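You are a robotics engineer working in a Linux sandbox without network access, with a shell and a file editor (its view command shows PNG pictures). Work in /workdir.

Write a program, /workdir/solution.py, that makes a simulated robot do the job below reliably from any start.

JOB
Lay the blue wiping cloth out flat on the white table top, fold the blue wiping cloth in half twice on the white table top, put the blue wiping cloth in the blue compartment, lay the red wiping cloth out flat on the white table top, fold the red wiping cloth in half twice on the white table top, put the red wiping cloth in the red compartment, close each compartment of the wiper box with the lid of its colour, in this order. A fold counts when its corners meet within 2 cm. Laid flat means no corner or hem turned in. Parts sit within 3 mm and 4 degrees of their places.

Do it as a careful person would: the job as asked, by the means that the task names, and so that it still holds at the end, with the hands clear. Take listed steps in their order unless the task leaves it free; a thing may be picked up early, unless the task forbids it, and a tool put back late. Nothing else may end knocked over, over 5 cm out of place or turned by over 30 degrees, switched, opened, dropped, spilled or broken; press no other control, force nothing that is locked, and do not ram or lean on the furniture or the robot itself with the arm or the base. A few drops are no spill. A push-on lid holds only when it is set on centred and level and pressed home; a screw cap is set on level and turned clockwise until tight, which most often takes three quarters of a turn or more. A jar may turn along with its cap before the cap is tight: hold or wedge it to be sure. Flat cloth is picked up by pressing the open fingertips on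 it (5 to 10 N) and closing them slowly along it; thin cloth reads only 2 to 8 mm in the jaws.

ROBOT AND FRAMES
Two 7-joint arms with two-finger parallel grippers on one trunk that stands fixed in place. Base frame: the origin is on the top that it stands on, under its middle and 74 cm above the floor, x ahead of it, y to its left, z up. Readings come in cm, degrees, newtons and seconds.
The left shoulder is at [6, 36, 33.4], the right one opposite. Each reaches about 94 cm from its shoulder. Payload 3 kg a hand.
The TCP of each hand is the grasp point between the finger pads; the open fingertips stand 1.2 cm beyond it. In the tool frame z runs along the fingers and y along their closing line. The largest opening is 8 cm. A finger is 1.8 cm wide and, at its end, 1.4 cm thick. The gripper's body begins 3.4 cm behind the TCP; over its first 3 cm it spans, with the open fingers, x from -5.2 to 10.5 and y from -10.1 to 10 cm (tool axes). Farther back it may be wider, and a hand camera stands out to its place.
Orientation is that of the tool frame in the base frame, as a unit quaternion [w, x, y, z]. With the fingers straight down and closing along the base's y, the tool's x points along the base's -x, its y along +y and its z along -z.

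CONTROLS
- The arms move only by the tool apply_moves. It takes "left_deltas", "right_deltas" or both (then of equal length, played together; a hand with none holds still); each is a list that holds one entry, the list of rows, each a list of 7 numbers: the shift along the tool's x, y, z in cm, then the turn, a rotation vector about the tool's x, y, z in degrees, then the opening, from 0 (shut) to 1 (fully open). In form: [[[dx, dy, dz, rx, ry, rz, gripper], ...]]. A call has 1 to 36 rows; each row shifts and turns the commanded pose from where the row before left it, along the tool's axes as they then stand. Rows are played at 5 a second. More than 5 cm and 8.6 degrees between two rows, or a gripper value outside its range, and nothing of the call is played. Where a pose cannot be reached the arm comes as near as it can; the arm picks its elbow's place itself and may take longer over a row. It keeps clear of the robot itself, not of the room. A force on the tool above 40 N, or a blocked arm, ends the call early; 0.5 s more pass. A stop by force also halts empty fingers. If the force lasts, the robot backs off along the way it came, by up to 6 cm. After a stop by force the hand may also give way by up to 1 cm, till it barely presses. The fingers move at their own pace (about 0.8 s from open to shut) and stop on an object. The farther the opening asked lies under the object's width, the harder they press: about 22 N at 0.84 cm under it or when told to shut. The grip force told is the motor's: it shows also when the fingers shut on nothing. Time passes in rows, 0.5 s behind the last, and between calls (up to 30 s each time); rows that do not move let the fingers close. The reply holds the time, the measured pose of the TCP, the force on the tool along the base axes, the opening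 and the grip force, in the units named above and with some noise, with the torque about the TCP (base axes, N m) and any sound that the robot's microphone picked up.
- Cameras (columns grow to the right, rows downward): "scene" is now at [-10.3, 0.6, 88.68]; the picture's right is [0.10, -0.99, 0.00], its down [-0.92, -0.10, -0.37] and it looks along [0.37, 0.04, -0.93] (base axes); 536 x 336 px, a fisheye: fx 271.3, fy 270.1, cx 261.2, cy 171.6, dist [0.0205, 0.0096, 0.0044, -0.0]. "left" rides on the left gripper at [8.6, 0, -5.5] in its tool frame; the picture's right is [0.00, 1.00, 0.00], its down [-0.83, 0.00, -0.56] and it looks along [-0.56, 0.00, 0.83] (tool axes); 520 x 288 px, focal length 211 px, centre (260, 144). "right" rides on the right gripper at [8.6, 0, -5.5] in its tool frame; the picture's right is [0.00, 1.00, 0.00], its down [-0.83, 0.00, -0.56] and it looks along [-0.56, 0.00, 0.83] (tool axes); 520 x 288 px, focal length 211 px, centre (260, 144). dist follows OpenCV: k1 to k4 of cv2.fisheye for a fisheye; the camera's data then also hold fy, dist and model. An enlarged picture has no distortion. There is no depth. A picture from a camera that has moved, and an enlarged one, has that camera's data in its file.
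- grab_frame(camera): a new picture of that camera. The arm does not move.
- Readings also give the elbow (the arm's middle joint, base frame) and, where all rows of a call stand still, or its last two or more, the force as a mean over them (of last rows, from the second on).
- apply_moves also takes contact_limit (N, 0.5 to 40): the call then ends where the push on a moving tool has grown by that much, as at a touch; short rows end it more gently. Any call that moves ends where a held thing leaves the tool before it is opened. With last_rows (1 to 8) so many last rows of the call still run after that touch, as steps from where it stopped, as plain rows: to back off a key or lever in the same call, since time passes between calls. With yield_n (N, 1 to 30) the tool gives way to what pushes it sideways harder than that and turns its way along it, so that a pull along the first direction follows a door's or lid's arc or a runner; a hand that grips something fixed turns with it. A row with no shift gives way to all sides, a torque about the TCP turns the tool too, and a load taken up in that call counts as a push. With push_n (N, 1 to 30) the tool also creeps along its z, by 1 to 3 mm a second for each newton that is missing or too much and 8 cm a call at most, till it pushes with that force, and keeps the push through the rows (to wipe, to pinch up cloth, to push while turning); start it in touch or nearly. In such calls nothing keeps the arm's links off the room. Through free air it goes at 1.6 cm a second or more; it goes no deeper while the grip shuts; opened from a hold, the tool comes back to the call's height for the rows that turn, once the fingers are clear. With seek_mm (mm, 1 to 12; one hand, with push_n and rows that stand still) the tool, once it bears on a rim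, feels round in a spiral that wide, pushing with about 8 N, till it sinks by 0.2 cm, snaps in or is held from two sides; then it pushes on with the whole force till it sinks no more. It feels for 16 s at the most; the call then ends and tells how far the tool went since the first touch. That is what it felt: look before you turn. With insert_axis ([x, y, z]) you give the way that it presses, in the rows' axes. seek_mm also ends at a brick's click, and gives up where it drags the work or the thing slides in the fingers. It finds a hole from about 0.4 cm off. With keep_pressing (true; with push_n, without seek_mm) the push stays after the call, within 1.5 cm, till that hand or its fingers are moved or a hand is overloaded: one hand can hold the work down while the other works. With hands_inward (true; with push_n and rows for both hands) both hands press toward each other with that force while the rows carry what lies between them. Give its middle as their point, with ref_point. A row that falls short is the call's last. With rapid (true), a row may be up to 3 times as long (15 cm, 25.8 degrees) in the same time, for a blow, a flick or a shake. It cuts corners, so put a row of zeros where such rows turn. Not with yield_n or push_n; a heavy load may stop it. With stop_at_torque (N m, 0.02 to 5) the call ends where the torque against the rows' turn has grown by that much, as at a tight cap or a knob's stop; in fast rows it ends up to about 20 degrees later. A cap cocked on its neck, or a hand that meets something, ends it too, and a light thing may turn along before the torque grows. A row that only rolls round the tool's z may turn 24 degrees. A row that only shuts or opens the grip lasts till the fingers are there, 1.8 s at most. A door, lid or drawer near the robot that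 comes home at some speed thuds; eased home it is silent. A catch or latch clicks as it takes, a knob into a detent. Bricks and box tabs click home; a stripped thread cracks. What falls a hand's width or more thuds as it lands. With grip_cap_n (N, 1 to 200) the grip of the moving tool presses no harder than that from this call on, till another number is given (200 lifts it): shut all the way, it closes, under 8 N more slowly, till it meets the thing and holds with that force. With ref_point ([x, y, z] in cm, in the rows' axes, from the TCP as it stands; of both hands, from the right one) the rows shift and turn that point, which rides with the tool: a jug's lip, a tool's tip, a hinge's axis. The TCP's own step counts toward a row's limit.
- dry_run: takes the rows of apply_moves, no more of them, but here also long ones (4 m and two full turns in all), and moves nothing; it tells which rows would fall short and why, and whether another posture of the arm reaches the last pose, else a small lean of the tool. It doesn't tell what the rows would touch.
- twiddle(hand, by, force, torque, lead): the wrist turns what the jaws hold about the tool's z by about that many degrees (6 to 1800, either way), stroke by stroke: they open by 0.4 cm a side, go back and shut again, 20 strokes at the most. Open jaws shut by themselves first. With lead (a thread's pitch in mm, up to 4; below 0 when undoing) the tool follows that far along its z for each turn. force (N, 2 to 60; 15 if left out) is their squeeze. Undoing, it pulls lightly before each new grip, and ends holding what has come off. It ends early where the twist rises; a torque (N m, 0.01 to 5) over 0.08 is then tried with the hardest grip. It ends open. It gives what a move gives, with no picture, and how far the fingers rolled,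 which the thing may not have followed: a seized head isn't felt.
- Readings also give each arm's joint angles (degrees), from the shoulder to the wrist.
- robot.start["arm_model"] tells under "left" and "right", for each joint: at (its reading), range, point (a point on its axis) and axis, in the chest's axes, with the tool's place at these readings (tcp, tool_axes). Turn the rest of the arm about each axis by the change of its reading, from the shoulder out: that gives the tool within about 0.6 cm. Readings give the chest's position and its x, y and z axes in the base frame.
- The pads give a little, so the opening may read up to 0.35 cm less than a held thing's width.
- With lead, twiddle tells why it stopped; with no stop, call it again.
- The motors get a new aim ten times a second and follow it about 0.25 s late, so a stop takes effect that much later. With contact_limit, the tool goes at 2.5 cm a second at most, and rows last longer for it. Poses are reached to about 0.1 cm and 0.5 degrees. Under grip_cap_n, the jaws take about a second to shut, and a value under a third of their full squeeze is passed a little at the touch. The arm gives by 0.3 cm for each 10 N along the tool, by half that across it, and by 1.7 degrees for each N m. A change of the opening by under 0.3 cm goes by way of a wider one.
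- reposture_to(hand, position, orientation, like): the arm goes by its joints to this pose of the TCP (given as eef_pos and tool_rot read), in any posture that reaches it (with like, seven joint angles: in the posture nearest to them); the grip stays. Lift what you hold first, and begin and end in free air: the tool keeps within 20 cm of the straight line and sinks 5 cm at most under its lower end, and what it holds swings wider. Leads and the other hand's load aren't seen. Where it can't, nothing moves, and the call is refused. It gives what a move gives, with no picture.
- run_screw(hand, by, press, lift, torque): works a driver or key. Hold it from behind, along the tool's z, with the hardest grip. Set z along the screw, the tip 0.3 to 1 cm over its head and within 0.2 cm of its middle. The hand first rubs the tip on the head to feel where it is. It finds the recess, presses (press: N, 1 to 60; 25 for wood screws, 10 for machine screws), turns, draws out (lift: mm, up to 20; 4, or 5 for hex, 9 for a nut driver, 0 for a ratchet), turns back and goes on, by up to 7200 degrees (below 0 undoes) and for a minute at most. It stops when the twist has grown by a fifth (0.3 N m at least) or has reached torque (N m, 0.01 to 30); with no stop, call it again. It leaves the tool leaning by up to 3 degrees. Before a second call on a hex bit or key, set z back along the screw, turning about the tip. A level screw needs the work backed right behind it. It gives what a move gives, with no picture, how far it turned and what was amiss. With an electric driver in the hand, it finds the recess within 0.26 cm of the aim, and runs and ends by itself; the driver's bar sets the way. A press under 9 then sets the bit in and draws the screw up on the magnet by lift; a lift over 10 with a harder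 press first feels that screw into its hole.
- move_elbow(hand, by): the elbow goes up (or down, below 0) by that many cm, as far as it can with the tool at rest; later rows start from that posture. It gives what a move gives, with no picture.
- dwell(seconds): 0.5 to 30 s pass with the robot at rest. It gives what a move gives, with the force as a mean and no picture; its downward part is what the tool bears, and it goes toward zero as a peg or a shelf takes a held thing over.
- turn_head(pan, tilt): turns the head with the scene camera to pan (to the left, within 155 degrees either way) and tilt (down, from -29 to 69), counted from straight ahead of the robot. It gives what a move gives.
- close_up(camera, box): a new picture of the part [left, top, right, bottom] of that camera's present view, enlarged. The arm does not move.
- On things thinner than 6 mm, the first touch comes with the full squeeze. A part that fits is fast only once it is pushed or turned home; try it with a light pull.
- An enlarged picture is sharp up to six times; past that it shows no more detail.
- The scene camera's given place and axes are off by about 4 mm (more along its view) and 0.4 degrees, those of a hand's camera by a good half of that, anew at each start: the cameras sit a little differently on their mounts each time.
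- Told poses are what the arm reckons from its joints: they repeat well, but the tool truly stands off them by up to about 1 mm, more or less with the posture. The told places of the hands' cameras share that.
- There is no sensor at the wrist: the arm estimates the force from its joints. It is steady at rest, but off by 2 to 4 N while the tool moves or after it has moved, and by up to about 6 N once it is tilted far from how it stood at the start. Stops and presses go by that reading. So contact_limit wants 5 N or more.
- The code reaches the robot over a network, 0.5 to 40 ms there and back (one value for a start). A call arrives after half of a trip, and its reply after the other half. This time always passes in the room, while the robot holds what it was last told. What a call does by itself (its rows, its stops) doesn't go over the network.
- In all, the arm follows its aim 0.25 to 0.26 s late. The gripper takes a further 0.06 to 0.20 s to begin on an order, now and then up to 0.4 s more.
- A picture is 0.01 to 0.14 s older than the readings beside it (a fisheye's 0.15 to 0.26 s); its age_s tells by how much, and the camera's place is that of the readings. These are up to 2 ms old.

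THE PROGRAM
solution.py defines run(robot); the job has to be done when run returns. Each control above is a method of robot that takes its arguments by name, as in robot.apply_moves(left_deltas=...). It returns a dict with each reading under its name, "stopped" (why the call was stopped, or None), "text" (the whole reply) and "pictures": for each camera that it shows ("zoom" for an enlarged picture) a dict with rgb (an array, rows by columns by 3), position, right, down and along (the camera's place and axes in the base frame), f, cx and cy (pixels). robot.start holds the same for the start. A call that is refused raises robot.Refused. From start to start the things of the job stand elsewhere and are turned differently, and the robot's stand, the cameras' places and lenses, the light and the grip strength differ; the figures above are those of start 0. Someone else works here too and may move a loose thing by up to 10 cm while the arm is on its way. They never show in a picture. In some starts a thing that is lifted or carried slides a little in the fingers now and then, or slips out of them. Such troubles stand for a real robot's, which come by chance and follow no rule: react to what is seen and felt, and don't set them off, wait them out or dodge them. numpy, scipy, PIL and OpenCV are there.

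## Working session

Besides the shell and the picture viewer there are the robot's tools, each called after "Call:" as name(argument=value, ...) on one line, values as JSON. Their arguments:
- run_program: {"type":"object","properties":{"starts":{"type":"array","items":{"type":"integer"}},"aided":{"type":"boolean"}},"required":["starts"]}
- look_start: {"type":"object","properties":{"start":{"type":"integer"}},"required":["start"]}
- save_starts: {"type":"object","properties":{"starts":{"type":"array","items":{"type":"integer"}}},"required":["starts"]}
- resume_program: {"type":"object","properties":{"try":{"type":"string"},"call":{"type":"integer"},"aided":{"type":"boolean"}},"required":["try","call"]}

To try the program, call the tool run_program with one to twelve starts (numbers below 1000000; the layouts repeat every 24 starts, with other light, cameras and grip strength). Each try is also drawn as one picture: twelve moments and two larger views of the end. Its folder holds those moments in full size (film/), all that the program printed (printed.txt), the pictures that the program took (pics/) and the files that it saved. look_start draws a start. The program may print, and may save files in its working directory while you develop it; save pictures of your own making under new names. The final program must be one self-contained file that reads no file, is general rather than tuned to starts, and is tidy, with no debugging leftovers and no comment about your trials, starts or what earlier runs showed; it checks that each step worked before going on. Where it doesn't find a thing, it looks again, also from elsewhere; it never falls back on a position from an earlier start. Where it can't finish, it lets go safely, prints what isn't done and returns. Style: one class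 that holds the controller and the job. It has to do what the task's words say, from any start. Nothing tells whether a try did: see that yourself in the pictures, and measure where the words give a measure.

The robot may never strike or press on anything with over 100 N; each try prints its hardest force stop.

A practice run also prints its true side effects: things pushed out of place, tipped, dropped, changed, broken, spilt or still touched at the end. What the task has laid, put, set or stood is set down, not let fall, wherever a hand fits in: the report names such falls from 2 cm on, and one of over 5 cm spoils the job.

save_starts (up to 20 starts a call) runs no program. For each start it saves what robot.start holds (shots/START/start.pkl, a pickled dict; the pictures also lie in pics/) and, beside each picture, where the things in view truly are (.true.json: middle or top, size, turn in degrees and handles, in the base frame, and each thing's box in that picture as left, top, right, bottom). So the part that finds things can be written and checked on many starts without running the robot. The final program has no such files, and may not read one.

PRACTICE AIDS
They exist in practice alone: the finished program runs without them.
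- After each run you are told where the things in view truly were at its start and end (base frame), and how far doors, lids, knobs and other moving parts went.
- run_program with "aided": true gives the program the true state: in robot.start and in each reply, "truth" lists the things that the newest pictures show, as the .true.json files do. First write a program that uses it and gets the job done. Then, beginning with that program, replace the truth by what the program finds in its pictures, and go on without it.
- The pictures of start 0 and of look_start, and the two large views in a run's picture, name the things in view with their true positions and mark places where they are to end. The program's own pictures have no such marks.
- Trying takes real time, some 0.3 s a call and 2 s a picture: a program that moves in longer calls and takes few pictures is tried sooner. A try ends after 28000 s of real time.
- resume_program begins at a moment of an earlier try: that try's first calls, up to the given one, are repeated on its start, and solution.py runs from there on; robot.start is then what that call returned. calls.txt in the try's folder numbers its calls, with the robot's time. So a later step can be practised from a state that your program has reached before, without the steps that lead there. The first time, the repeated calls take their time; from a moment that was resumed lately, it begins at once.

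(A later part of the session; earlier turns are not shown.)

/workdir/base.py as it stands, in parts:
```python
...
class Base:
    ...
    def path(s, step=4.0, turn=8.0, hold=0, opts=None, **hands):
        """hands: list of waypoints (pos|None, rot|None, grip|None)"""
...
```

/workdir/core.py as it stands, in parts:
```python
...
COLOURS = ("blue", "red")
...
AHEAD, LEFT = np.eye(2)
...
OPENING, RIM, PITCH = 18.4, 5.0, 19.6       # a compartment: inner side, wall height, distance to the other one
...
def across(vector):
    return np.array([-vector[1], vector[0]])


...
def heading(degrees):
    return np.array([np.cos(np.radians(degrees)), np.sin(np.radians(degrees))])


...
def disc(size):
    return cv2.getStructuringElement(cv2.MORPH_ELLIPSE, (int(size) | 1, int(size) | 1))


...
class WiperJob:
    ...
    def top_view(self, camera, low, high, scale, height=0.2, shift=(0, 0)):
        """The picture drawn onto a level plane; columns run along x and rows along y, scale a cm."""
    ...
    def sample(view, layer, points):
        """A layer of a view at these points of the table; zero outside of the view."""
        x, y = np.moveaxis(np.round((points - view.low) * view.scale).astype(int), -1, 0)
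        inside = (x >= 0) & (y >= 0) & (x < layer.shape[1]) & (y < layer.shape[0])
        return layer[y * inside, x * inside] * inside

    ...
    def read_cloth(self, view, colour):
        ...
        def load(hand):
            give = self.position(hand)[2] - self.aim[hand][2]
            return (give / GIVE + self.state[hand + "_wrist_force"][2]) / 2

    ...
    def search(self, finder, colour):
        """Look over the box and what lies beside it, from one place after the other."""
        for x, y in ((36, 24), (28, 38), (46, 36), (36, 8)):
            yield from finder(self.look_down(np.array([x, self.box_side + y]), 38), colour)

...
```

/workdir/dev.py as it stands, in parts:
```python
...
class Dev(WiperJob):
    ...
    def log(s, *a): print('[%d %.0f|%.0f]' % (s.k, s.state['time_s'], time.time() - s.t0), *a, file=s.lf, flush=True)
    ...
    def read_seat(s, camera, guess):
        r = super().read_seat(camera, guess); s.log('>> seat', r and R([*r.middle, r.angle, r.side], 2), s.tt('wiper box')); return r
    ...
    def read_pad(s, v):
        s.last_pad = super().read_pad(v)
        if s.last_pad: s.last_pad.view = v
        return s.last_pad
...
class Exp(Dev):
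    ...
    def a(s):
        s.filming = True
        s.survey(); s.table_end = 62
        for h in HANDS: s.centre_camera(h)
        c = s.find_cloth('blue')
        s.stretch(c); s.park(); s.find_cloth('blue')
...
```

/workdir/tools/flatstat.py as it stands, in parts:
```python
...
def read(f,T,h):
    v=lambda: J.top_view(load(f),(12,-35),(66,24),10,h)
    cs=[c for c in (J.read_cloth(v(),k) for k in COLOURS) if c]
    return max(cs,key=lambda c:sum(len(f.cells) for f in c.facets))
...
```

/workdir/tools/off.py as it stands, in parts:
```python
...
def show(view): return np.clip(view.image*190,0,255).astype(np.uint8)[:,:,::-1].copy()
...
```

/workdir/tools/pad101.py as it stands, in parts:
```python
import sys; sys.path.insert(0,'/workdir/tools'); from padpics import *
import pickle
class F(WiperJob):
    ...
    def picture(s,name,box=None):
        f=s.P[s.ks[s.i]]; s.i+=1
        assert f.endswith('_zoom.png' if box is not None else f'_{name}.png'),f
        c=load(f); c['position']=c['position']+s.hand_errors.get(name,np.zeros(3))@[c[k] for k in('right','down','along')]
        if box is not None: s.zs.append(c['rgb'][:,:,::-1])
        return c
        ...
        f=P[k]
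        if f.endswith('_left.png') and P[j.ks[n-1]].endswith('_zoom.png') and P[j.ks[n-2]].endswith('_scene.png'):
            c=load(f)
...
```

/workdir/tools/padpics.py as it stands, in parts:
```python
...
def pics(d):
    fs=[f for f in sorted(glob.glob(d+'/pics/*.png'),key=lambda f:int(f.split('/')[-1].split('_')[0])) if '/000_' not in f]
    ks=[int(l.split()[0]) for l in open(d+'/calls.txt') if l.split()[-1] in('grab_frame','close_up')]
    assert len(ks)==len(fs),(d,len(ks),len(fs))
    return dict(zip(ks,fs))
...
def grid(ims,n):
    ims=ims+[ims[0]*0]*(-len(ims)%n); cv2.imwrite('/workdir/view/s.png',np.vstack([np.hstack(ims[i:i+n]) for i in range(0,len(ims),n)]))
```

View /workdir/view/a.png

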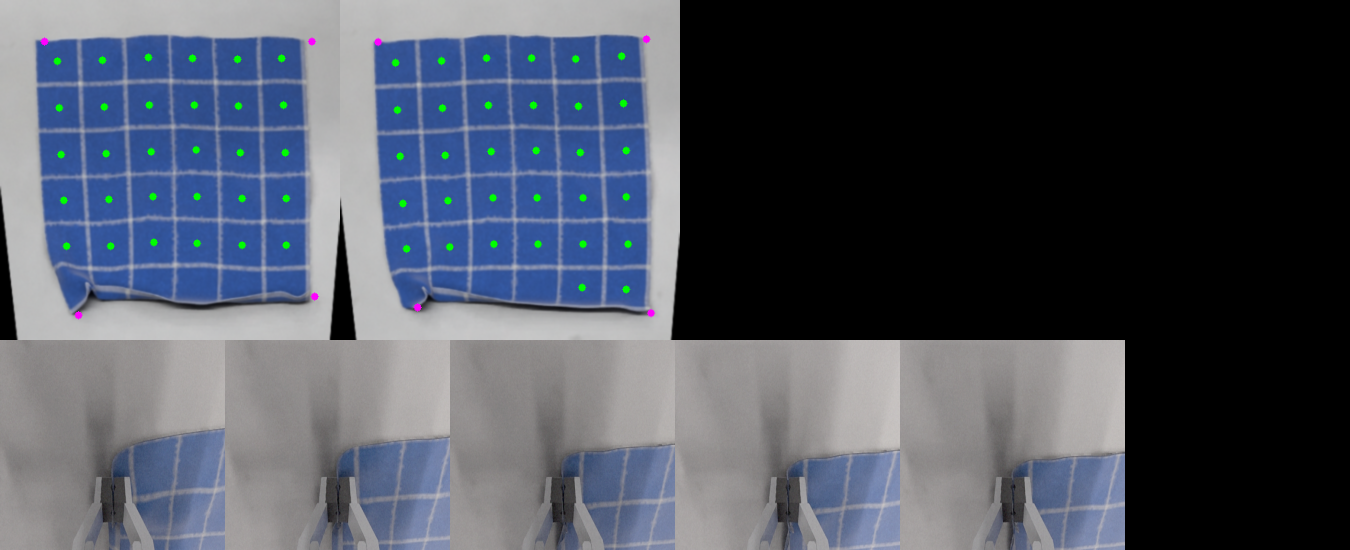

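```bash
cd /workdir && cat > tools/box101.py <<'E'
import sys; sys.path.insert(0,'/workdir/tools'); from padpics import *
ims=[]
for d in sys.argv[1:]:
    P=pics(d); ks=list(P)
    y0=34. if int(d.split('start')[1])%24==18 else 39.
    for colour,x0 in zip(COLOURS,(48.3,28.7)):
        last=None
        for n,k in enumerate(ks):
            f=P[k]
            if not f.endswith('_left.png'): continue
            c=json.load(open(f[:-4]+'.json'))
            if c['along'][2]>-0.98 or np.abs(np.array(c['position'][:2])-(x0,y0)).max()>3 or c['position'][2]>35: continue
            c=load(f); seat=J.read_seat(c,SimpleNamespace(middle=np.array([x0,y0]),angle=0.))
            if not seat: continue
            view=J.top_view(c,seat.middle-11,seat.middle+11,10,1.3)
            pad=J.read_cloth(view,colour) and J.read_pad(view)
            if not pad: continue
            walls = np.transpose([heading(seat.angle), heading(seat.angle + 90)])
            bright = view.image.min(2)
            white = np.argwhere((bright > 1.95 * np.median(bright[view.plain > 0])).T) / view.scale + view.low
            from_wall = OPENING / 2 - np.abs((white - seat.middle) @ walls).max(1)
            white = white[(from_wall > -0.6) & (np.abs(from_wall - 0.3) > 0.35)]
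            e=np.percentile(np.abs((white - pad.middle) @ pad.axes.T), 99.95)
            if last is not None and np.linalg.norm(pad.middle-last)<0.15: continue
            last=pad.middle
            print(d[-4:],k,colour,'extent %.2f'%e,(pad.middle-seat.middle).round(1))
            im=cv2.resize(up(show(J.top_view(c,seat.middle-11,seat.middle+11,14,1.3))),(300,300)); im=(255*(im/255)**.8).astype(np.uint8)
            cv2.putText(im,f'{d[-4:]} {k} {e:.2f}',(2,12),0,0.45,(0,0,0),1); ims.append(im)
grid(ims,6)
E
python3 tools/box101.py runs/101_*
```

```text
7200 153 blue extent 7.62 [ 0.4 -0.6]
7200 286 red extent 7.92 [ 0.4 -0.2]
7202 181 blue extent 7.69 [ 0.9 -0.7]
7202 321 red extent 7.76 [ 0.4 -0.8]
7206 132 blue extent 8.23 [ 0.2 -0.2]
7206 277 red extent 7.77 [ 0.5 -0.5]
7208 374 blue extent 7.59 [0.3 0.3]
7208 508 red extent 7.90 [ 0.3 -1.1]
7210 186 blue extent 7.72 [ 0.2 -0.2]
7210 355 red extent 7.66 [ 0.4 -0.4]
7212 140 blue extent 7.71 [0.3 0.5]
7212 272 red extent 7.67 [ 0.3 -0.8]
7214 163 blue extent 7.90 [0.5 0.5]
7214 360 red extent 7.82 [ 0.1 -0.8]
7216 204 blue extent 7.83 [-0.2 -0.4]
7216 497 red extent 7.72 [ 0.1 -0.5]
7218 283 blue extent 11.62 [-4.4 -0.6]
7218 1152 blue extent 7.47 [ 0.2 -0.6]
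7218 1540 red extent 8.21 [0.2 0.7]
7220 152 blue extent 7.79 [0.3 0.7]
7220 270 red extent 7.80 [-0.1 -0.4]
7222 414 blue extent 7.83 [ 0.  -0.3]
7222 545 red extent 7.64 [ 0.3 -0.6]
```

View /workdir/view/s.png

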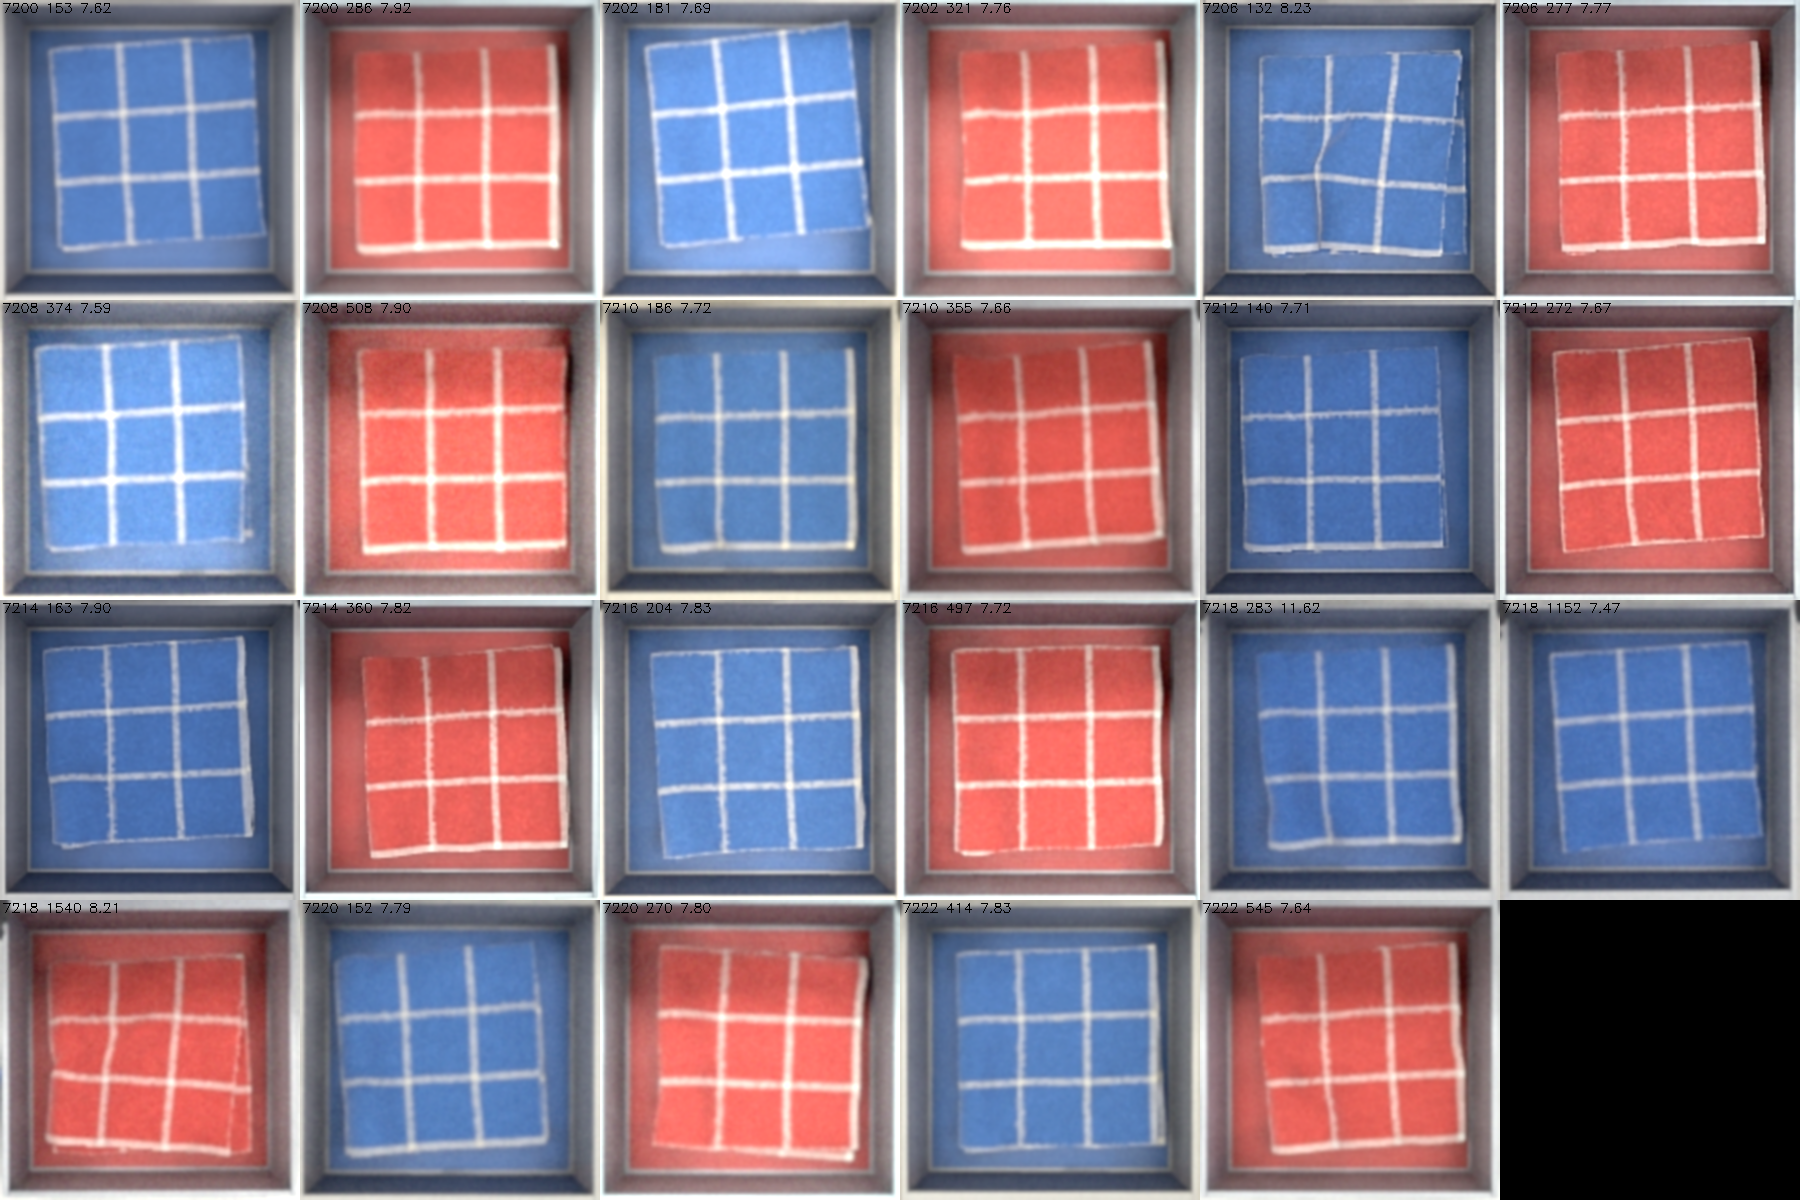

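```bash
cd /workdir && ls runs/101_start7204/film; cat > tools/box2.py <<'E'
import sys; sys.path.insert(0,'/workdir/tools'); from padpics import *
import pickle
data=[]
for d in sorted(glob.glob('runs/0[89]*')+glob.glob('runs/100*')):
    try: P=pics(d); L=open(d+'/log.txt').read().split('\n')
    except Exception: continue
    for l in L:
        if '>> inbox' not in l: continue
        m=re.search(r'all \S+ (\[\[.*\]\])',l); k=int(l.split()[0][1:])
        if not m or k not in P: continue
        c=np.array(json.loads(m[1])); cam=load(P[k])
        data.append((d[5:8]+'_'+d.split('start')[1],k,P[k],'blue' if cam['position'][0]>38 else 'red',c))
for s,k,col in [(7200,153,0),(7200,286,1),(7202,181,0),(7202,321,1),(7206,132,0),(7206,277,1),(7208,374,0),(7208,508,1),(7210,186,0),(7210,355,1),(7212,140,0),(7212,272,1),(7214,163,0),(7214,360,1),(7216,204,0),(7216,497,1),(7218,283,0),(7218,1152,0),(7218,1540,1),(7220,152,0),(7220,270,1),(7222,414,0),(7222,545,1)]:
    data.append((f'101_{s}',k,pics(f'runs/101_start{s}')[k],COLOURS[col],None))
pickle.dump(data,open('/tmp/box.pkl','wb')); print(len(data))
E
python3 tools/box2.py; cat > tools/box3.py <<'E'
import sys; sys.path.insert(0,'/workdir/tools'); from padpics import *
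import pickle
def read_pad(self, view):
    lines = [np.roll([side, along], k) for k in (0, 1) for side in (-2.5, 2.5) for along in np.linspace(-5.3, 5.3, 25)]
    insides = list(product((-4.8, -3.8, 0, 3.8, 4.8), repeat=2))
    far_from_lines = cv2.erode(view.plain, disc(1.3 * view.scale))
    for facet in view.facets:
        for middle in sorted(facet.middles, key=lambda middle: np.linalg.norm(middle - view.middle)):
            if (self.sample(view, far_from_lines, middle + lines @ facet.axes).mean() < 0.05
                    and self.sample(view, view.plain, middle + insides @ facet.axes).mean() > 0.9):
                return SimpleNamespace(middle=middle, axes=facet.axes, colour=view.colour)
out=[]
for name,k,f,colour,c in pickle.load(open('/tmp/box.pkl','rb')):
    cam=load(f); seat=J.read_seat(cam,SimpleNamespace(middle=cam['position'][:2],angle=0.))
    tr='' if c is None else 'true %.1f plan %.1f'%(np.linalg.norm(c[:,None]-c,axis=2).max(),np.linalg.norm(c[:,None,:2]-c[:,:2],axis=2).max())
    if not seat: print(name,k,'noseat',tr); continue
    view=J.top_view(cam,seat.middle-11,seat.middle+11,10,1.3)
    pad=J.read_cloth(view,colour) and read_pad(J,view)
    if not pad: print(name,k,'nopad',tr); continue
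    walls = np.transpose([heading(seat.angle), heading(seat.angle + 90)])
    bright = view.image.min(2)
    white = np.argwhere((bright > 1.95 * np.median(bright[view.plain > 0])).T) / view.scale + view.low
    from_wall = OPENING / 2 - np.abs((white - seat.middle) @ walls).max(1)
    white = white[(from_wall > -0.6) & (np.abs(from_wall - 0.3) > 0.35)]
    e=np.percentile(np.abs((white - pad.middle) @ pad.axes.T), 99.95)
    way=max(*pad.axes,*-pad.axes,key=lambda a:a@-LEFT)
    out_,side=((white-pad.middle)@np.transpose([way,-across(way)])).T
    line=np.median(out_[(np.abs(out_-2.5)<1.8)&(np.abs(side-5)<1.2)])
    far=np.percentile(out_[side>1.5],99.5)
    im=cv2.resize(up(show(view)),(220,220)); im=(255*(im/255)**.8).astype(np.uint8)
    cv2.putText(im,f'{name} {far-line:.1f} {tr[5:8]}',(2,12),0,0.45,(0,0,0),1)
    out.append((far-line,'%s %d %s e %.2f line %.2f far %.2f  %.2f %s %s'%(name,k,colour,e,line,far,far-line,(pad.middle-seat.middle).round(1),tr),im))
out.sort(key=lambda o:-o[0])
for o in out: print(o[1])
grid([o[2] for o in out[:24]],8)
E
python3 tools/box3.py
```

```text
00_0s.png
01_610s.png
02_1619s.png
03_2018s.png
04_2309s.png
05_2598s.png
06_2868s.png
07_3002s.png
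08_3141s.png
09_3245s.png
10_3299s.png
11_3326s.png
111
101_7218 1540 nopad 
082_3007 150 blue e 9.58 line 2.03 far 9.10  7.08 [-0.5  0.8] true 3.6 plan 3.6
091_3013 136 blue e 8.68 line 2.45 far 8.59  6.15 [0.6 1.5] true 2.4 plan 2.1
101_7206 132 blue e 8.24 line 2.06 far 8.14  6.08 [ 0.2 -0.2] 
091_3020 124 blue e 8.34 line 2.35 far 8.29  5.94 [0.4 0.8] true 1.7 plan 1.7
100_5054 306 red e 8.22 line 2.25 far 8.14  5.89 [0.  0.8] true 1.5 plan 1.1
099_5046 265 red e 8.33 line 2.45 far 8.26  5.81 [0.2 0.9] true 1.4 plan 1.0
100_5055 211 blue e 8.17 line 2.31 far 8.08  5.77 [0.2 0.5] true 1.3 plan 1.1
094_4017 278 red e 8.31 line 2.44 far 8.17  5.73 [0.7 0.3] true 1.9 plan 1.8
100_5053 504 red e 8.14 line 2.39 far 8.04  5.65 [0.4 0.6] true 1.4 plan 1.3
082_3000 150 blue e 8.89 line 2.18 far 7.73  5.55 [-1.7  1.2] true 2.6 plan 2.6
082_3003 131 blue e 8.41 line 2.67 far 8.19  5.52 [-0.   1.8] true 2.2 plan 2.2
094_4011 311 red e 8.17 line 2.43 far 7.95  5.51 [0.5 0.9] true 1.4 plan 1.0
099_5041 310 red e 7.74 line 2.23 far 7.72  5.49 [-0.3  0.7] true 1.4 plan 1.3
099_5040 275 red e 8.00 line 2.45 far 7.93  5.48 [0.2 0.6] true 1.1 plan 1.0
101_7222 414 blue e 7.82 line 2.35 far 7.80  5.46 [-0.  -0.3] 
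099_5040 131 blue e 8.04 line 2.49 far 7.95  5.45 [0.4 0.4] true 1.0 plan 0.9
101_7214 163 blue e 7.90 line 2.47 far 7.87  5.40 [0.5 0.5] 
091_3019 140 blue e 7.77 line 2.35 far 7.75  5.40 [0.3 1.1] true 2.7 plan 2.1
100_5062 225 blue e 8.81 line 2.48 far 7.88  5.40 [0.2 0.4] true 1.6 plan 1.5
099_5047 381 red e 7.75 line 2.31 far 7.70  5.39 [0.2 1.7] true 1.8 plan 1.0
082_3010 135 blue e 8.27 line 2.62 far 7.95  5.33 [0.4 1.2] true 1.6 plan 1.5
082_3001 128 blue e 8.29 line 2.50 far 7.81  5.31 [-0.7  1.1] true 2.3 plan 2.2
091_3012 256 red e 7.94 line 2.37 far 7.68  5.31 [0.8 0.7] true 1.4 plan 1.3
091_3016 277 red e 7.87 line 2.53 far 7.83  5.30 [0.3 0.5] true 1.4 plan 1.2
101_7200 286 red e 7.93 line 2.42 far 7.72  5.29 [ 0.3 -0.3] 
094_4016 183 blue e 8.06 line 2.37 far 7.66  5.29 [-0.1  0.2] true 2.0 plan 1.3
100_5062 366 red e 7.81 line 2.43 far 7.72  5.29 [ 0.2 -0.5] true 1.2 plan 0.7
101_7216 497 red e 7.71 line 2.42 far 7.70  5.28 [-0.  -0.5] 
101_7206 277 red e 7.78 line 2.49 far 7.76  5.27 [ 0.5 -0.6] 
099_5051 199 blue e 7.67 line 2.39 far 7.65  5.26 [ 0.5 -0.1] true 1.5 plan 0.9
099_5044 286 red e 7.95 line 2.38 far 7.64  5.26 [ 0.2 -0.2] true 1.1 plan 1.0
094_4010 154 blue e 8.14 line 2.31 far 7.56  5.25 [0.5 0.6] true 1.6 plan 1.0
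094_4017 145 blue e 7.86 line 2.47 far 7.72  5.25 [ 0.6 -0. ] true 1.1 plan 0.8
101_7216 204 blue e 7.84 line 2.60 far 7.83  5.23 [-0.2 -0.4] 
091_3017 236 red e 7.63 line 2.40 far 7.62  5.22 [0.2 0.8] true 1.5 plan 0.7
101_7210 355 red e 7.67 line 2.30 far 7.52  5.22 [ 0.4 -0.4] 
091_3022 127 blue e 7.77 line 2.53 far 7.75  5.22 [ 0.1 -0.1] true 1.2 plan 0.7
101_7220 270 red e 7.76 line 2.50 far 7.71  5.21 [-0.1 -0.4] 
100_5052 312 red e 7.73 line 2.32 far 7.53  5.21 [0.2 0.7] true 1.6 plan 1.1
094_4019 151 blue e 7.77 line 2.37 far 7.58  5.21 [-0.2 -0.9] true 1.1 plan 0.6
091_3021 271 blue e 7.63 line 2.39 far 7.59  5.20 [ 0.4 -0.4] true 0.5 plan 0.3
101_7210 186 blue e 7.72 line 2.38 far 7.57  5.20 [ 0.2 -0.2] 
094_4013 260 red e 7.72 line 2.45 far 7.64  5.19 [-0.1  0.3] true 1.9 plan 1.3
094_4009 293 red e 7.69 line 2.47 far 7.65  5.18 [ 0.1 -0.1] true 1.1 plan 0.7
099_5041 185 blue e 7.74 line 2.53 far 7.71  5.18 [ 0.2 -0.2] true 1.3 plan 1.3
101_7214 360 red e 7.82 line 2.40 far 7.57  5.17 [ 0.1 -0.8] 
100_5059 280 red e 7.73 line 2.41 far 7.56  5.15 [ 0.3 -0.9] true 1.6 plan 0.9
094_4016 330 red e 7.65 line 2.45 far 7.60  5.15 [0.1 0.5] true 0.9 plan 0.2
101_7222 545 red e 7.64 line 2.42 far 7.56  5.15 [ 0.3 -0.6] 
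100_5057 178 blue e 7.67 line 2.50 far 7.63  5.13 [-0.1  0.4] true 0.8 plan 0.6
101_7218 283 blue e 7.68 line 2.47 far 7.57  5.10 [ 0.5 -0.4] 
099_5042 298 red e 7.55 line 2.35 far 7.44  5.09 [-0.   0.4] true 1.2 plan 1.0
101_7202 321 red e 7.78 line 2.48 far 7.57  5.09 [ 0.4 -0.8] 
100_5052 154 blue e 7.59 line 2.50 far 7.58  5.08 [ 0.5 -0.3] true 0.6 plan 0.4
094_4014 327 blue e 7.96 line 2.40 far 7.47  5.08 [0.3 0.4] true 1.2 plan 0.4
094_4009 158 blue e 7.55 line 2.41 far 7.48  5.07 [ 0.3 -0.4] true 1.2 plan 0.9
082_3008 196 blue e 8.09 line 2.54 far 7.61  5.06 [-0.8  1.4] true 1.8 plan 1.8
094_4013 151 blue e 7.54 line 2.43 far 7.48  5.05 [ 0.2 -0.7] true 0.6 plan 0.5
091_3012 140 blue e 7.59 line 2.43 far 7.48  5.05 [-0.1 -0.3] true 1.1 plan 0.4
082_3011 133 blue e 8.16 line 2.59 far 7.64  5.05 [-0.4  1.9] true 1.7 plan 1.7
100_5056 293 red e 7.80 line 2.28 far 7.32  5.04 [ 0.2 -0.7] true 1.1 plan 0.5
094_4012 318 red e 7.51 line 2.35 far 7.37  5.03 [ 0.  -0.9] true 0.9 plan 0.7
100_5058 136 blue e 7.59 line 2.46 far 7.48  5.02 [ 0.2 -0.6] true 1.4 plan 0.4
082_3006 158 blue e 8.00 line 2.64 far 7.62  4.98 [-0.5  1.6] true 1.1 plan 0.8
101_7220 152 blue e 7.78 line 2.47 far 7.44  4.97 [0.3 0.7] 
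100_5057 306 red e 7.96 line 2.46 far 7.42  4.96 [0.4 0.6] true 1.2 plan 1.1
099_5042 145 blue e 7.88 line 2.39 far 7.29  4.90 [0.5 0.7] true 1.5 plan 0.8
100_5059 140 blue e 7.73 line 2.44 far 7.30  4.86 [ 0.7 -0. ] true 1.0 plan 0.9
099_5047 134 blue e 7.75 line 2.37 far 7.23  4.85 [0.4 0.8] true 0.7 plan 0.5
099_5043 354 red e 7.68 line 2.51 far 7.35  4.85 [0.1 1.4] true 1.1 plan 0.5
099_5050 177 blue e 7.58 line 2.16 far 6.99  4.84 [0.5 0.2] true 1.3 plan 0.5
100_5061 307 red e 7.40 line 2.10 far 6.90  4.80 [-0.3  0.1] true 1.8 plan 1.0
094_4010 311 red e 7.71 line 2.38 far 7.16  4.79 [0.3 0.3] true 0.8 plan 0.5
099_5049 185 blue e 7.77 line 2.41 far 7.19  4.79 [0.7 0.3] true 1.9 plan 0.9
091_3018 126 blue e 7.53 line 2.38 far 7.16  4.79 [0.5 0.6] true 1.3 plan 0.7
099_5045 255 red e 7.81 line 2.38 far 7.16  4.78 [-0.2 -0.5] true 1.3 plan 1.2
101_7212 272 red e 7.67 line 2.27 far 7.05  4.78 [ 0.3 -0.8] 
094_4012 143 blue e 7.41 line 2.38 far 7.16  4.78 [0.4 0.2] true 0.9 plan 0.5
099_5050 297 red e 7.93 line 2.40 far 7.17  4.78 [0.4 0.2] true 2.1 plan 1.0
101_7202 181 blue e 7.68 line 2.52 far 7.28  4.76 [ 0.9 -0.6] 
100_5053 387 blue e 7.70 line 2.51 far 7.27  4.75 [ 0.3 -0.7] true 1.2 plan 0.7
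094_4019 273 red e 7.68 line 2.43 far 7.18  4.75 [0.2 0.2] true 1.2 plan 0.6
099_5051 317 red e 7.50 line 2.45 far 7.19  4.74 [0.2 0.3] true 0.6 plan 0.5
101_7212 140 blue e 7.71 line 2.44 far 7.18  4.74 [0.2 0.5] 
091_3013 293 red e 7.63 line 2.43 far 7.14  4.71 [-0.   1.1] true 0.7 plan 0.4
100_5060 205 blue e 7.77 line 2.41 far 7.12  4.71 [0.5 0.1] true 0.6 plan 0.4
091_3017 130 blue e 7.79 line 2.44 far 7.14  4.70 [0.5 0.3] true 1.1 plan 0.6
099_5048 307 red e 7.61 line 2.41 far 7.11  4.70 [-0.4  1. ] true 0.9 plan 0.5
091_3023 269 red e 7.54 line 2.33 far 7.02  4.69 [-0.1  1. ] true 1.1 plan 0.3
094_4008 138 blue e 7.68 line 2.35 far 7.03  4.68 [ 0.1 -0.9] true 1.3 plan 1.0
099_5045 143 blue e 7.78 line 2.37 far 7.05  4.68 [0.4 0.3] true 0.7 plan 0.7
091_3023 125 blue e 7.73 line 2.37 far 7.04  4.67 [ 0.  -0.4] true 1.6 plan 1.5
101_7208 374 blue e 7.59 line 2.37 far 7.03  4.66 [0.3 0.3] 
099_5043 132 blue e 7.79 line 2.40 far 7.05  4.65 [ 0.5 -0.3] true 1.6 plan 1.4
082_3009 133 blue e 7.57 line 2.43 far 7.08  4.65 [-0.4 -0.4] true 1.9 plan 1.9
091_3022 256 red e 7.72 line 2.45 far 7.09  4.65 [0.4 0.3] true 1.0 plan 1.0
099_5048 170 blue e 7.97 line 2.37 far 7.00  4.64 [-0.1  0. ] true 1.5 plan 1.2
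094_4011 134 blue e 7.82 line 2.41 far 7.04  4.63 [0.3 0.3] true 0.9 plan 0.6
100_5056 140 blue e 7.68 line 2.38 far 7.00  4.62 [ 0.6 -0.7] true 1.1 plan 0.7
100_5063 272 blue e 7.69 line 2.35 far 6.96  4.61 [0.4 0.1] true 1.2 plan 0.6
101_7208 508 red e 7.90 line 2.48 far 7.06  4.58 [ 0.4 -1.1] 
099_5044 147 blue e 7.79 line 2.30 far 6.86  4.56 [0.1 0. ] true 1.2 plan 0.3
100_5061 151 blue e 7.52 line 2.41 far 6.95  4.54 [ 0.3 -1. ] true 1.0 plan 0.9
101_7200 153 blue e 7.59 line 2.53 far 7.04  4.51 [ 0.4 -0.6] 
099_5046 134 blue e 7.76 line 2.33 far 6.83  4.49 [0.7 0.2] true 1.9 plan 1.2
100_5054 154 blue e 7.70 line 2.31 far 6.81  4.49 [-0.4 -0.8] true 1.0 plan 0.6
094_4015 121 blue e 7.49 line 2.50 far 6.95  4.46 [-0.1 -0.9] true 1.0 plan 0.7
101_7218 1152 blue e 7.47 line 2.48 far 6.87  4.39 [ 0.2 -0.6] 
100_5055 361 red e 7.54 line 2.49 far 6.87  4.38 [ 0.  -0.5] true 0.8 plan 0.7
091_3016 144 blue e 8.10 line 3.57 far 5.19  1.61 [ 1.  -0.8] true 4.2 plan 3.6
```

```bash
cd /workdir && awk '$1>1490' runs/101_start7204/calls.txt | grep -c reposture; grep -h REFUSED runs/*/log.txt | cut -c1-260 | tail -12; grep -h ">> STOP" runs/09*/log.txt runs/100*/log.txt | sed 's/.*STOP//; s/[0-9]\+/N/g' | sort | uniq -c; python3 - <<'E'
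import sys; sys.path.insert(0,'/workdir/tools'); from padpics import *
P=pics('runs/101_start7204')
for k in (1516,1517):
    c=load(P[k]); A=np.array([c[k] for k in('right','down','along')]); print(P[k],c['position']+np.array([0,8.6*0.83-5.5*0.56,8.6*0.56+5.5*0.83])@A, 'toolx',np.array([0,-.83,-.56])@A,'toolz',np.array([0,-.56,.83])@A)
ims=[cv2.resize(cv2.imread(P[k])[20:320,220:520],(600,600),interpolation=cv2.INTER_CUBIC) for k in (1513,1537,1633)]
cv2.imwrite('view/a.png',np.hstack(ims))
E
```

```text
2
      1  stopped in row N (left hand): the arm was blocked (arm near the other arm); the commanded 
     82  stopped in row N (left hand): the force on the tool changed by as much as was asked; the 
     18  stopped in row N (left hand): the force on the tool changed by as much as was asked; the c
     14  stopped in row N (left hand): the force on the tool passed its limit at N N (the reading
     26  stopped in row N (left hand): the force on the tool passed its limit at N N (the readings
      1  stopped in row N (left hand): the held thing left the tool; the commanded pose is now the
     11  stopped in row N (left hand): the held thing left the tool; the commanded pose is now the 
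      1  stopped in row N (right hand): the arm was blocked (arm near the robot's body); the comman
      4  stopped in row N (right hand): the arm was blocked (upper arm on something outside); the c
      2  stopped in row N (right hand): the arm was blocked; the commanded pose is now the measured
    101  stopped in row N (right hand): the force on the tool passed its limit at N N (the reading
      2  stopped in row N (right hand): the held thing left the tool; the commanded pose is now th
     11  stopped in row N (right hand): the held thing left the tool; the commanded pose is now the
runs/101_start7204/pics/1554_right.png [ 34.2650838 -15.49619    10.1571008] toolx [-0.678488 -0.73035  -0.093033] toolz [ 0.061834  0.0696   -0.996906]
runs/101_start7204/pics/1555_left.png [43.9784734 -4.2795179 10.0977294] toolx [ 0.667566  0.714379 -0.215744] toolz [-0.145538 -0.159247 -0.977758]
```

View /workdir/view/a.png

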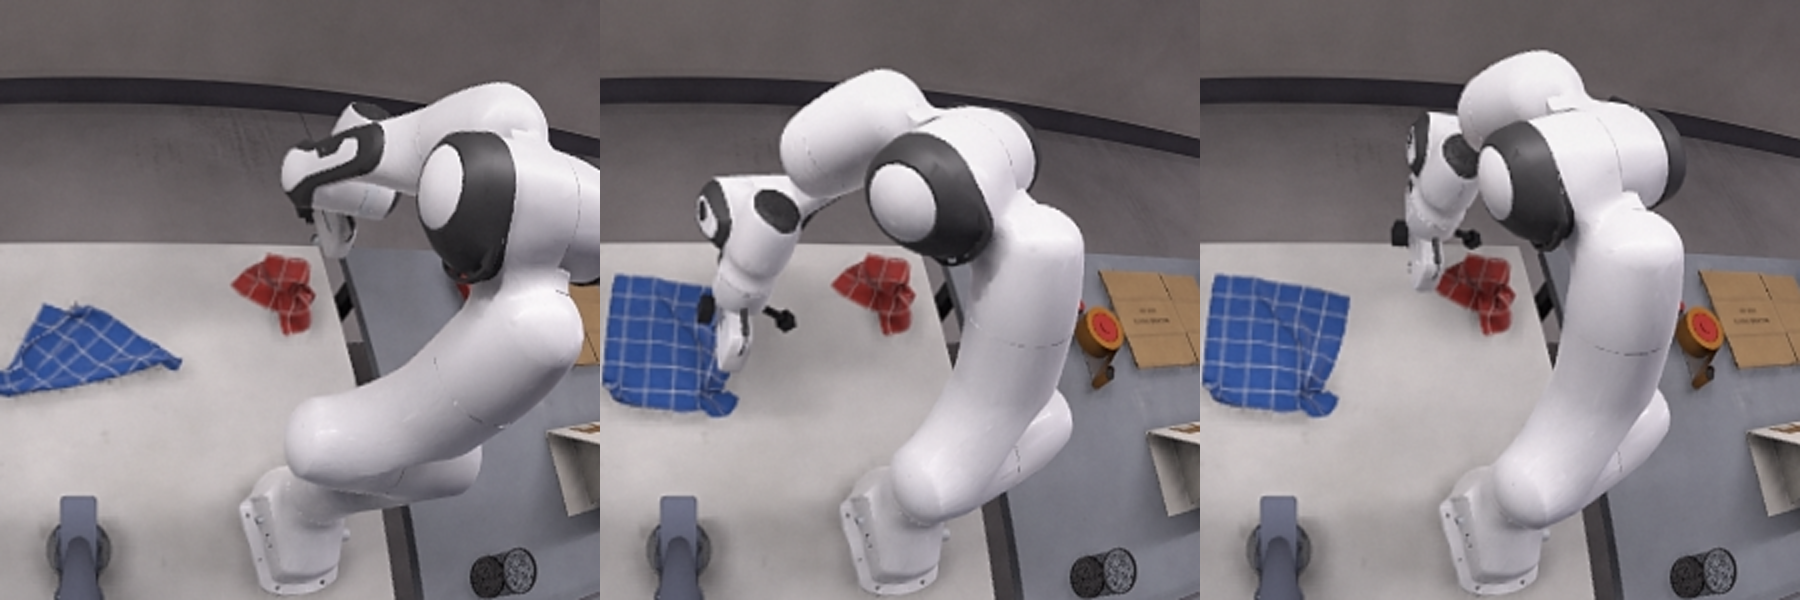

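```bash
cd /workdir && python3 - <<'E'
import sys; sys.path.insert(0,'/workdir/tools'); from padpics import *
for d in sorted(glob.glob('runs/101_*'))+glob.glob('runs/100_start5052'):
    P=pics(d); last=0; o=[]
    for k,f in P.items():
        n=int(f.split('/')[-1].split('_')[0])-k
        if n!=last: o.append((k,n)); last=n
    print(d,o)
E
awk '$1>1575' runs/101_start7204/calls.txt | awk '{printf "%s:%s ", $2, substr($4,1,3)}'; grep -h "app [rl]" runs/09[49]*/log.txt runs/100*/log.txt | python3 -c "
import sys,json,numpy as np
Q=[(l.split()[3],json.loads(l.split()[4]),json.loads(l.split(' q ')[1])) for l in sys.stdin]
for h in 'rl':
    q=np.array([x[2] for x in Q if x[0]==h]); print(h,len(q),q.min(0),q.max(0),(abs(q[:,4])>90).sum(),(abs(q[:,4])>70).sum())
for x in sorted(Q,key=lambda x:-abs(x[2][4]))[:12]: print(x)
"; python3 -c "
import pickle,glob
s=pickle.load(open(glob.glob('shots/*/start.pkl')[0],'rb')); m=s['arm_model']['right']; print(m)"
```

```text
runs/101_start7200 [(9, 1), (11, 2), (16, 3), (27, 6), (42, 9), (54, 12), (70, 16), (88, 19), (108, 22), (115, 23), (136, 24), (153, 26), (164, 27), (179, 28), (190, 29), (205, 30), (222, 31), (241, 32), (286, 33), (304, 34)]
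runs/101_start7202 [(3, 1), (9, 2), (11, 3), (16, 4), (26, 7), (36, 10), (51, 14), (72, 18), (83, 20), (99, 23), (116, 25), (135, 27), (142, 28), (164, 29), (181, 30), (208, 31), (239, 32), (256, 33), (275, 34), (321, 35), (345, 36)]
runs/101_start7204 [(3, 1), (9, 2), (11, 3), (16, 4), (19, 5), (33, 8), (44, 12), (56, 15), (73, 19), (91, 22), (114, 25), (130, 27), (153, 29), (164, 30), (178, 31), (195, 32), (213, 33), (238, 34), (261, 35), (286, 36), (320, 37), (337, 38)]
runs/101_start7206 [(3, 1), (9, 2), (11, 3), (15, 4), (26, 6), (40, 11), (50, 14), (68, 18), (87, 22), (94, 23), (99, 24), (115, 26), (132, 28), (144, 29), (159, 31), (179, 32), (196, 33), (213, 34), (232, 35), (260, 36), (277, 37), (295, 38)]
runs/101_start7208 [(9, 1), (11, 2), (16, 3), (27, 6), (43, 10), (54, 13), (77, 18), (97, 21), (114, 24), (132, 26), (143, 27), (159, 29), (178, 31), (195, 32), (207, 33), (226, 34), (238, 35), (256, 36), (291, 37), (328, 38), (522, 39), (558, 40)]
runs/101_start7210 [(9, 1), (11, 2), (16, 3), (27, 5), (47, 11), (57, 13), (74, 17), (84, 19), (105, 22), (122, 24), (141, 26), (148, 27), (169, 28), (186, 29), (188, 30), (199, 31), (213, 32), (230, 33), (254, 34), (266, 35), (283, 36), (309, 37), (355, 38), (379, 39)]
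runs/101_start7212 [(3, 1), (9, 2), (11, 3), (16, 4), (26, 6), (41, 10), (52, 13), (69, 17), (76, 18), (95, 22), (102, 23), (107, 24), (123, 26), (140, 28), (153, 29), (168, 30), (189, 31), (201, 32), (220, 33), (232, 34), (249, 35), (272, 36), (286, 37), (304, 38)]
runs/101_start7214 [(4, 1), (10, 2), (12, 3), (16, 4), (26, 7), (42, 11), (53, 14), (70, 18), (87, 21), (99, 23), (118, 25), (125, 26), (146, 27), (163, 28), (165, 29), (175, 30), (191, 31), (208, 32), (224, 33), (245, 34), (262, 35), (279, 36), (296, 37), (315, 38), (362, 39), (392, 40)]
runs/101_start7216 [(3, 1), (9, 2), (11, 3), (16, 4), (26, 6), (41, 10), (54, 13), (75, 17), (86, 19), (101, 21), (118, 23), (139, 25), (158, 27), (170, 28), (187, 29), (204, 30), (231, 31), (248, 32), (265, 33), (294, 34), (328, 35), (428, 36), (451, 37), (511, 38)]
runs/101_start7218 [(9, 1), (11, 2), (16, 3), (26, 5), (41, 9), (51, 12), (69, 16), (88, 20), (95, 21), (101, 22), (118, 24), (141, 26), (155, 27), (176, 29), (193, 30), (210, 31), (236, 32), (249, 33), (266, 34), (283, 35), (349, 36), (366, 37)]
runs/101_start7220 [(3, 1), (9, 2), (11, 3), (16, 4), (29, 7), (45, 11), (56, 14), (73, 18), (85, 20), (106, 24), (113, 25), (118, 26), (135, 28), (152, 30), (164, 31), (187, 33), (204, 34), (226, 36), (238, 37), (253, 38), (270, 39), (284, 40), (306, 41)]
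runs/101_start7222 [(9, 1), (11, 2), (16, 3), (26, 5), (40, 8), (59, 13), (76, 17), (95, 21), (102, 22), (107, 23), (124, 25), (140, 26), (154, 27), (170, 29), (181, 30), (203, 31), (220, 32), (246, 33), (258, 34), (275, 35), (305, 36), (329, 37), (349, 38), (553, 39)]
runs/100_start5052 [(9, 1), (11, 2), (16, 3), (27, 6), (43, 10), (55, 13), (72, 17), (89, 20), (108, 23), (115, 24), (137, 26), (154, 28), (167, 29), (182, 30), (193, 31), (207, 32), (225, 33), (243, 34), (262, 35), (291, 36), (312, 37), (330, 38), (350, 39)]
3269.6:app 3270.5:app 3271.2:app 3272.1:app 3272.1:gra 3272.1:clo 3273.1:app 3273.8:app 3274.7:app 3275.8:app 3277.4:app 3278.2:app 3279.1:app 3279.8:app 3280.9:app 3281.0:gra 3281.0:clo 3281.9:app 3282.6:app 3283.5:app 3284.8:app 3286.4:app 3288.1:app 3288.8:app 3289.7:app 3289.7:gra 3289.7:clo 3290.7:app 3291.4:app 3292.4:app 3293.4:app 3294.8:app 3296.4:app 3297.7:app 3298.6:app 3298.6:gra 3298.6:clo 3299.5:app 3300.2:app 3301.3:app 3302.6:app 3303.5:app 3304.2:app 3305.1:app 3305.8:app 3306.9:app 3306.9:gra 3306.9:clo 3307.8:app 3308.5:app 3309.4:app 3311.5:app 3312.4:app 3313.1:app 3314.0:app 3314.9:app 3316.9:app 3316.9:gra 3316.9:clo 3317.9:app 3318.6:app 3319.5:app 3321.4:app 3323.0:app 3323.7:app 3324.6:app 3325.3:app 3326.4:app r 5676 [-112  -58 -126   71 -110  -33 -203] [150  65 142 174 141  92 120] 117 193
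l 7491 [-118  -56 -124   22 -113  -27 -140] [142  88 149 174 104 120 119] 83 118
('r', [32.12, -15.84, 2.19], [64, 22, -15, 149, 141, 4, -130])
('r', [32.19, -15.81, 1.5], [64, 23, -15, 148, 141, 5, -130])
('r', [32.22, -15.76, 1.52], [64, 23, -14, 148, 141, 5, -130])
('r', [32.36, -12.71, 1.72], [62, 23, -11, 146, 141, 4, -138])
('r', [32.25, -15.76, 1.52], [63, 23, -14, 148, 140, 6, -128])
('r', [32.33, -12.73, 2.15], [61, 22, -10, 146, 140, 4, -137])
('r', [32.35, -12.74, 1.74], [61, 23, -10, 146, 140, 4, -137])
('r', [32.34, -12.73, 1.72], [61, 23, -10, 146, 140, 4, -137])
('r', [32.21, -15.85, 1.46], [62, 23, -13, 149, 139, 6, -128])
('r', [32.22, -15.86, 1.47], [62, 23, -13, 149, 139, 6, -128])
('r', [32.19, -15.87, 1.46], [62, 23, -13, 149, 139, 6, -128])
('r', [32.16, -15.77, 1.62], [62, 22, -13, 149, 138, 5, -128])
{'at': [20.92, 14.57, 4.4, 112.72, -1.4, 52.77, 26.03], 'range': [[-164.0, 164.0], [-99.0, 99.0], [-164.0, 164.0], [6.0, 174.0], [-164.0, 164.0], [-33.0, 179.0], [-209.0, 119.0]], 'point': [[6.0, -36.0, 0.0], [6.0, -36.0, 0.0], [13.43, -33.16, 30.59], [20.64, -29.73, 28.52], [52.68, -14.31, 11.84], [52.68, -14.31, 11.84], [60.59, -10.45, 1.14]], 'axis': [[0.0, 0.0, 1.0], [-0.357, 0.9341, 0.0], [0.235, 0.0898, 0.9678], [-0.4253, 0.9049, 0.0193], [0.7154, 0.3491, -0.6052], [-0.4387, 0.8986, -0.0002], [-0.0002, -0.0003, -1.0]], 'slides': [False, False, False, False, False, False, False], 'tcp': [60.59, -10.46, -8.86], 'tool_axes': [[-1.0, 0.0001, 0.0002], [0.0001, 1.0, -0.0003], [-0.0002, -0.0003, -1.0]]}
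```

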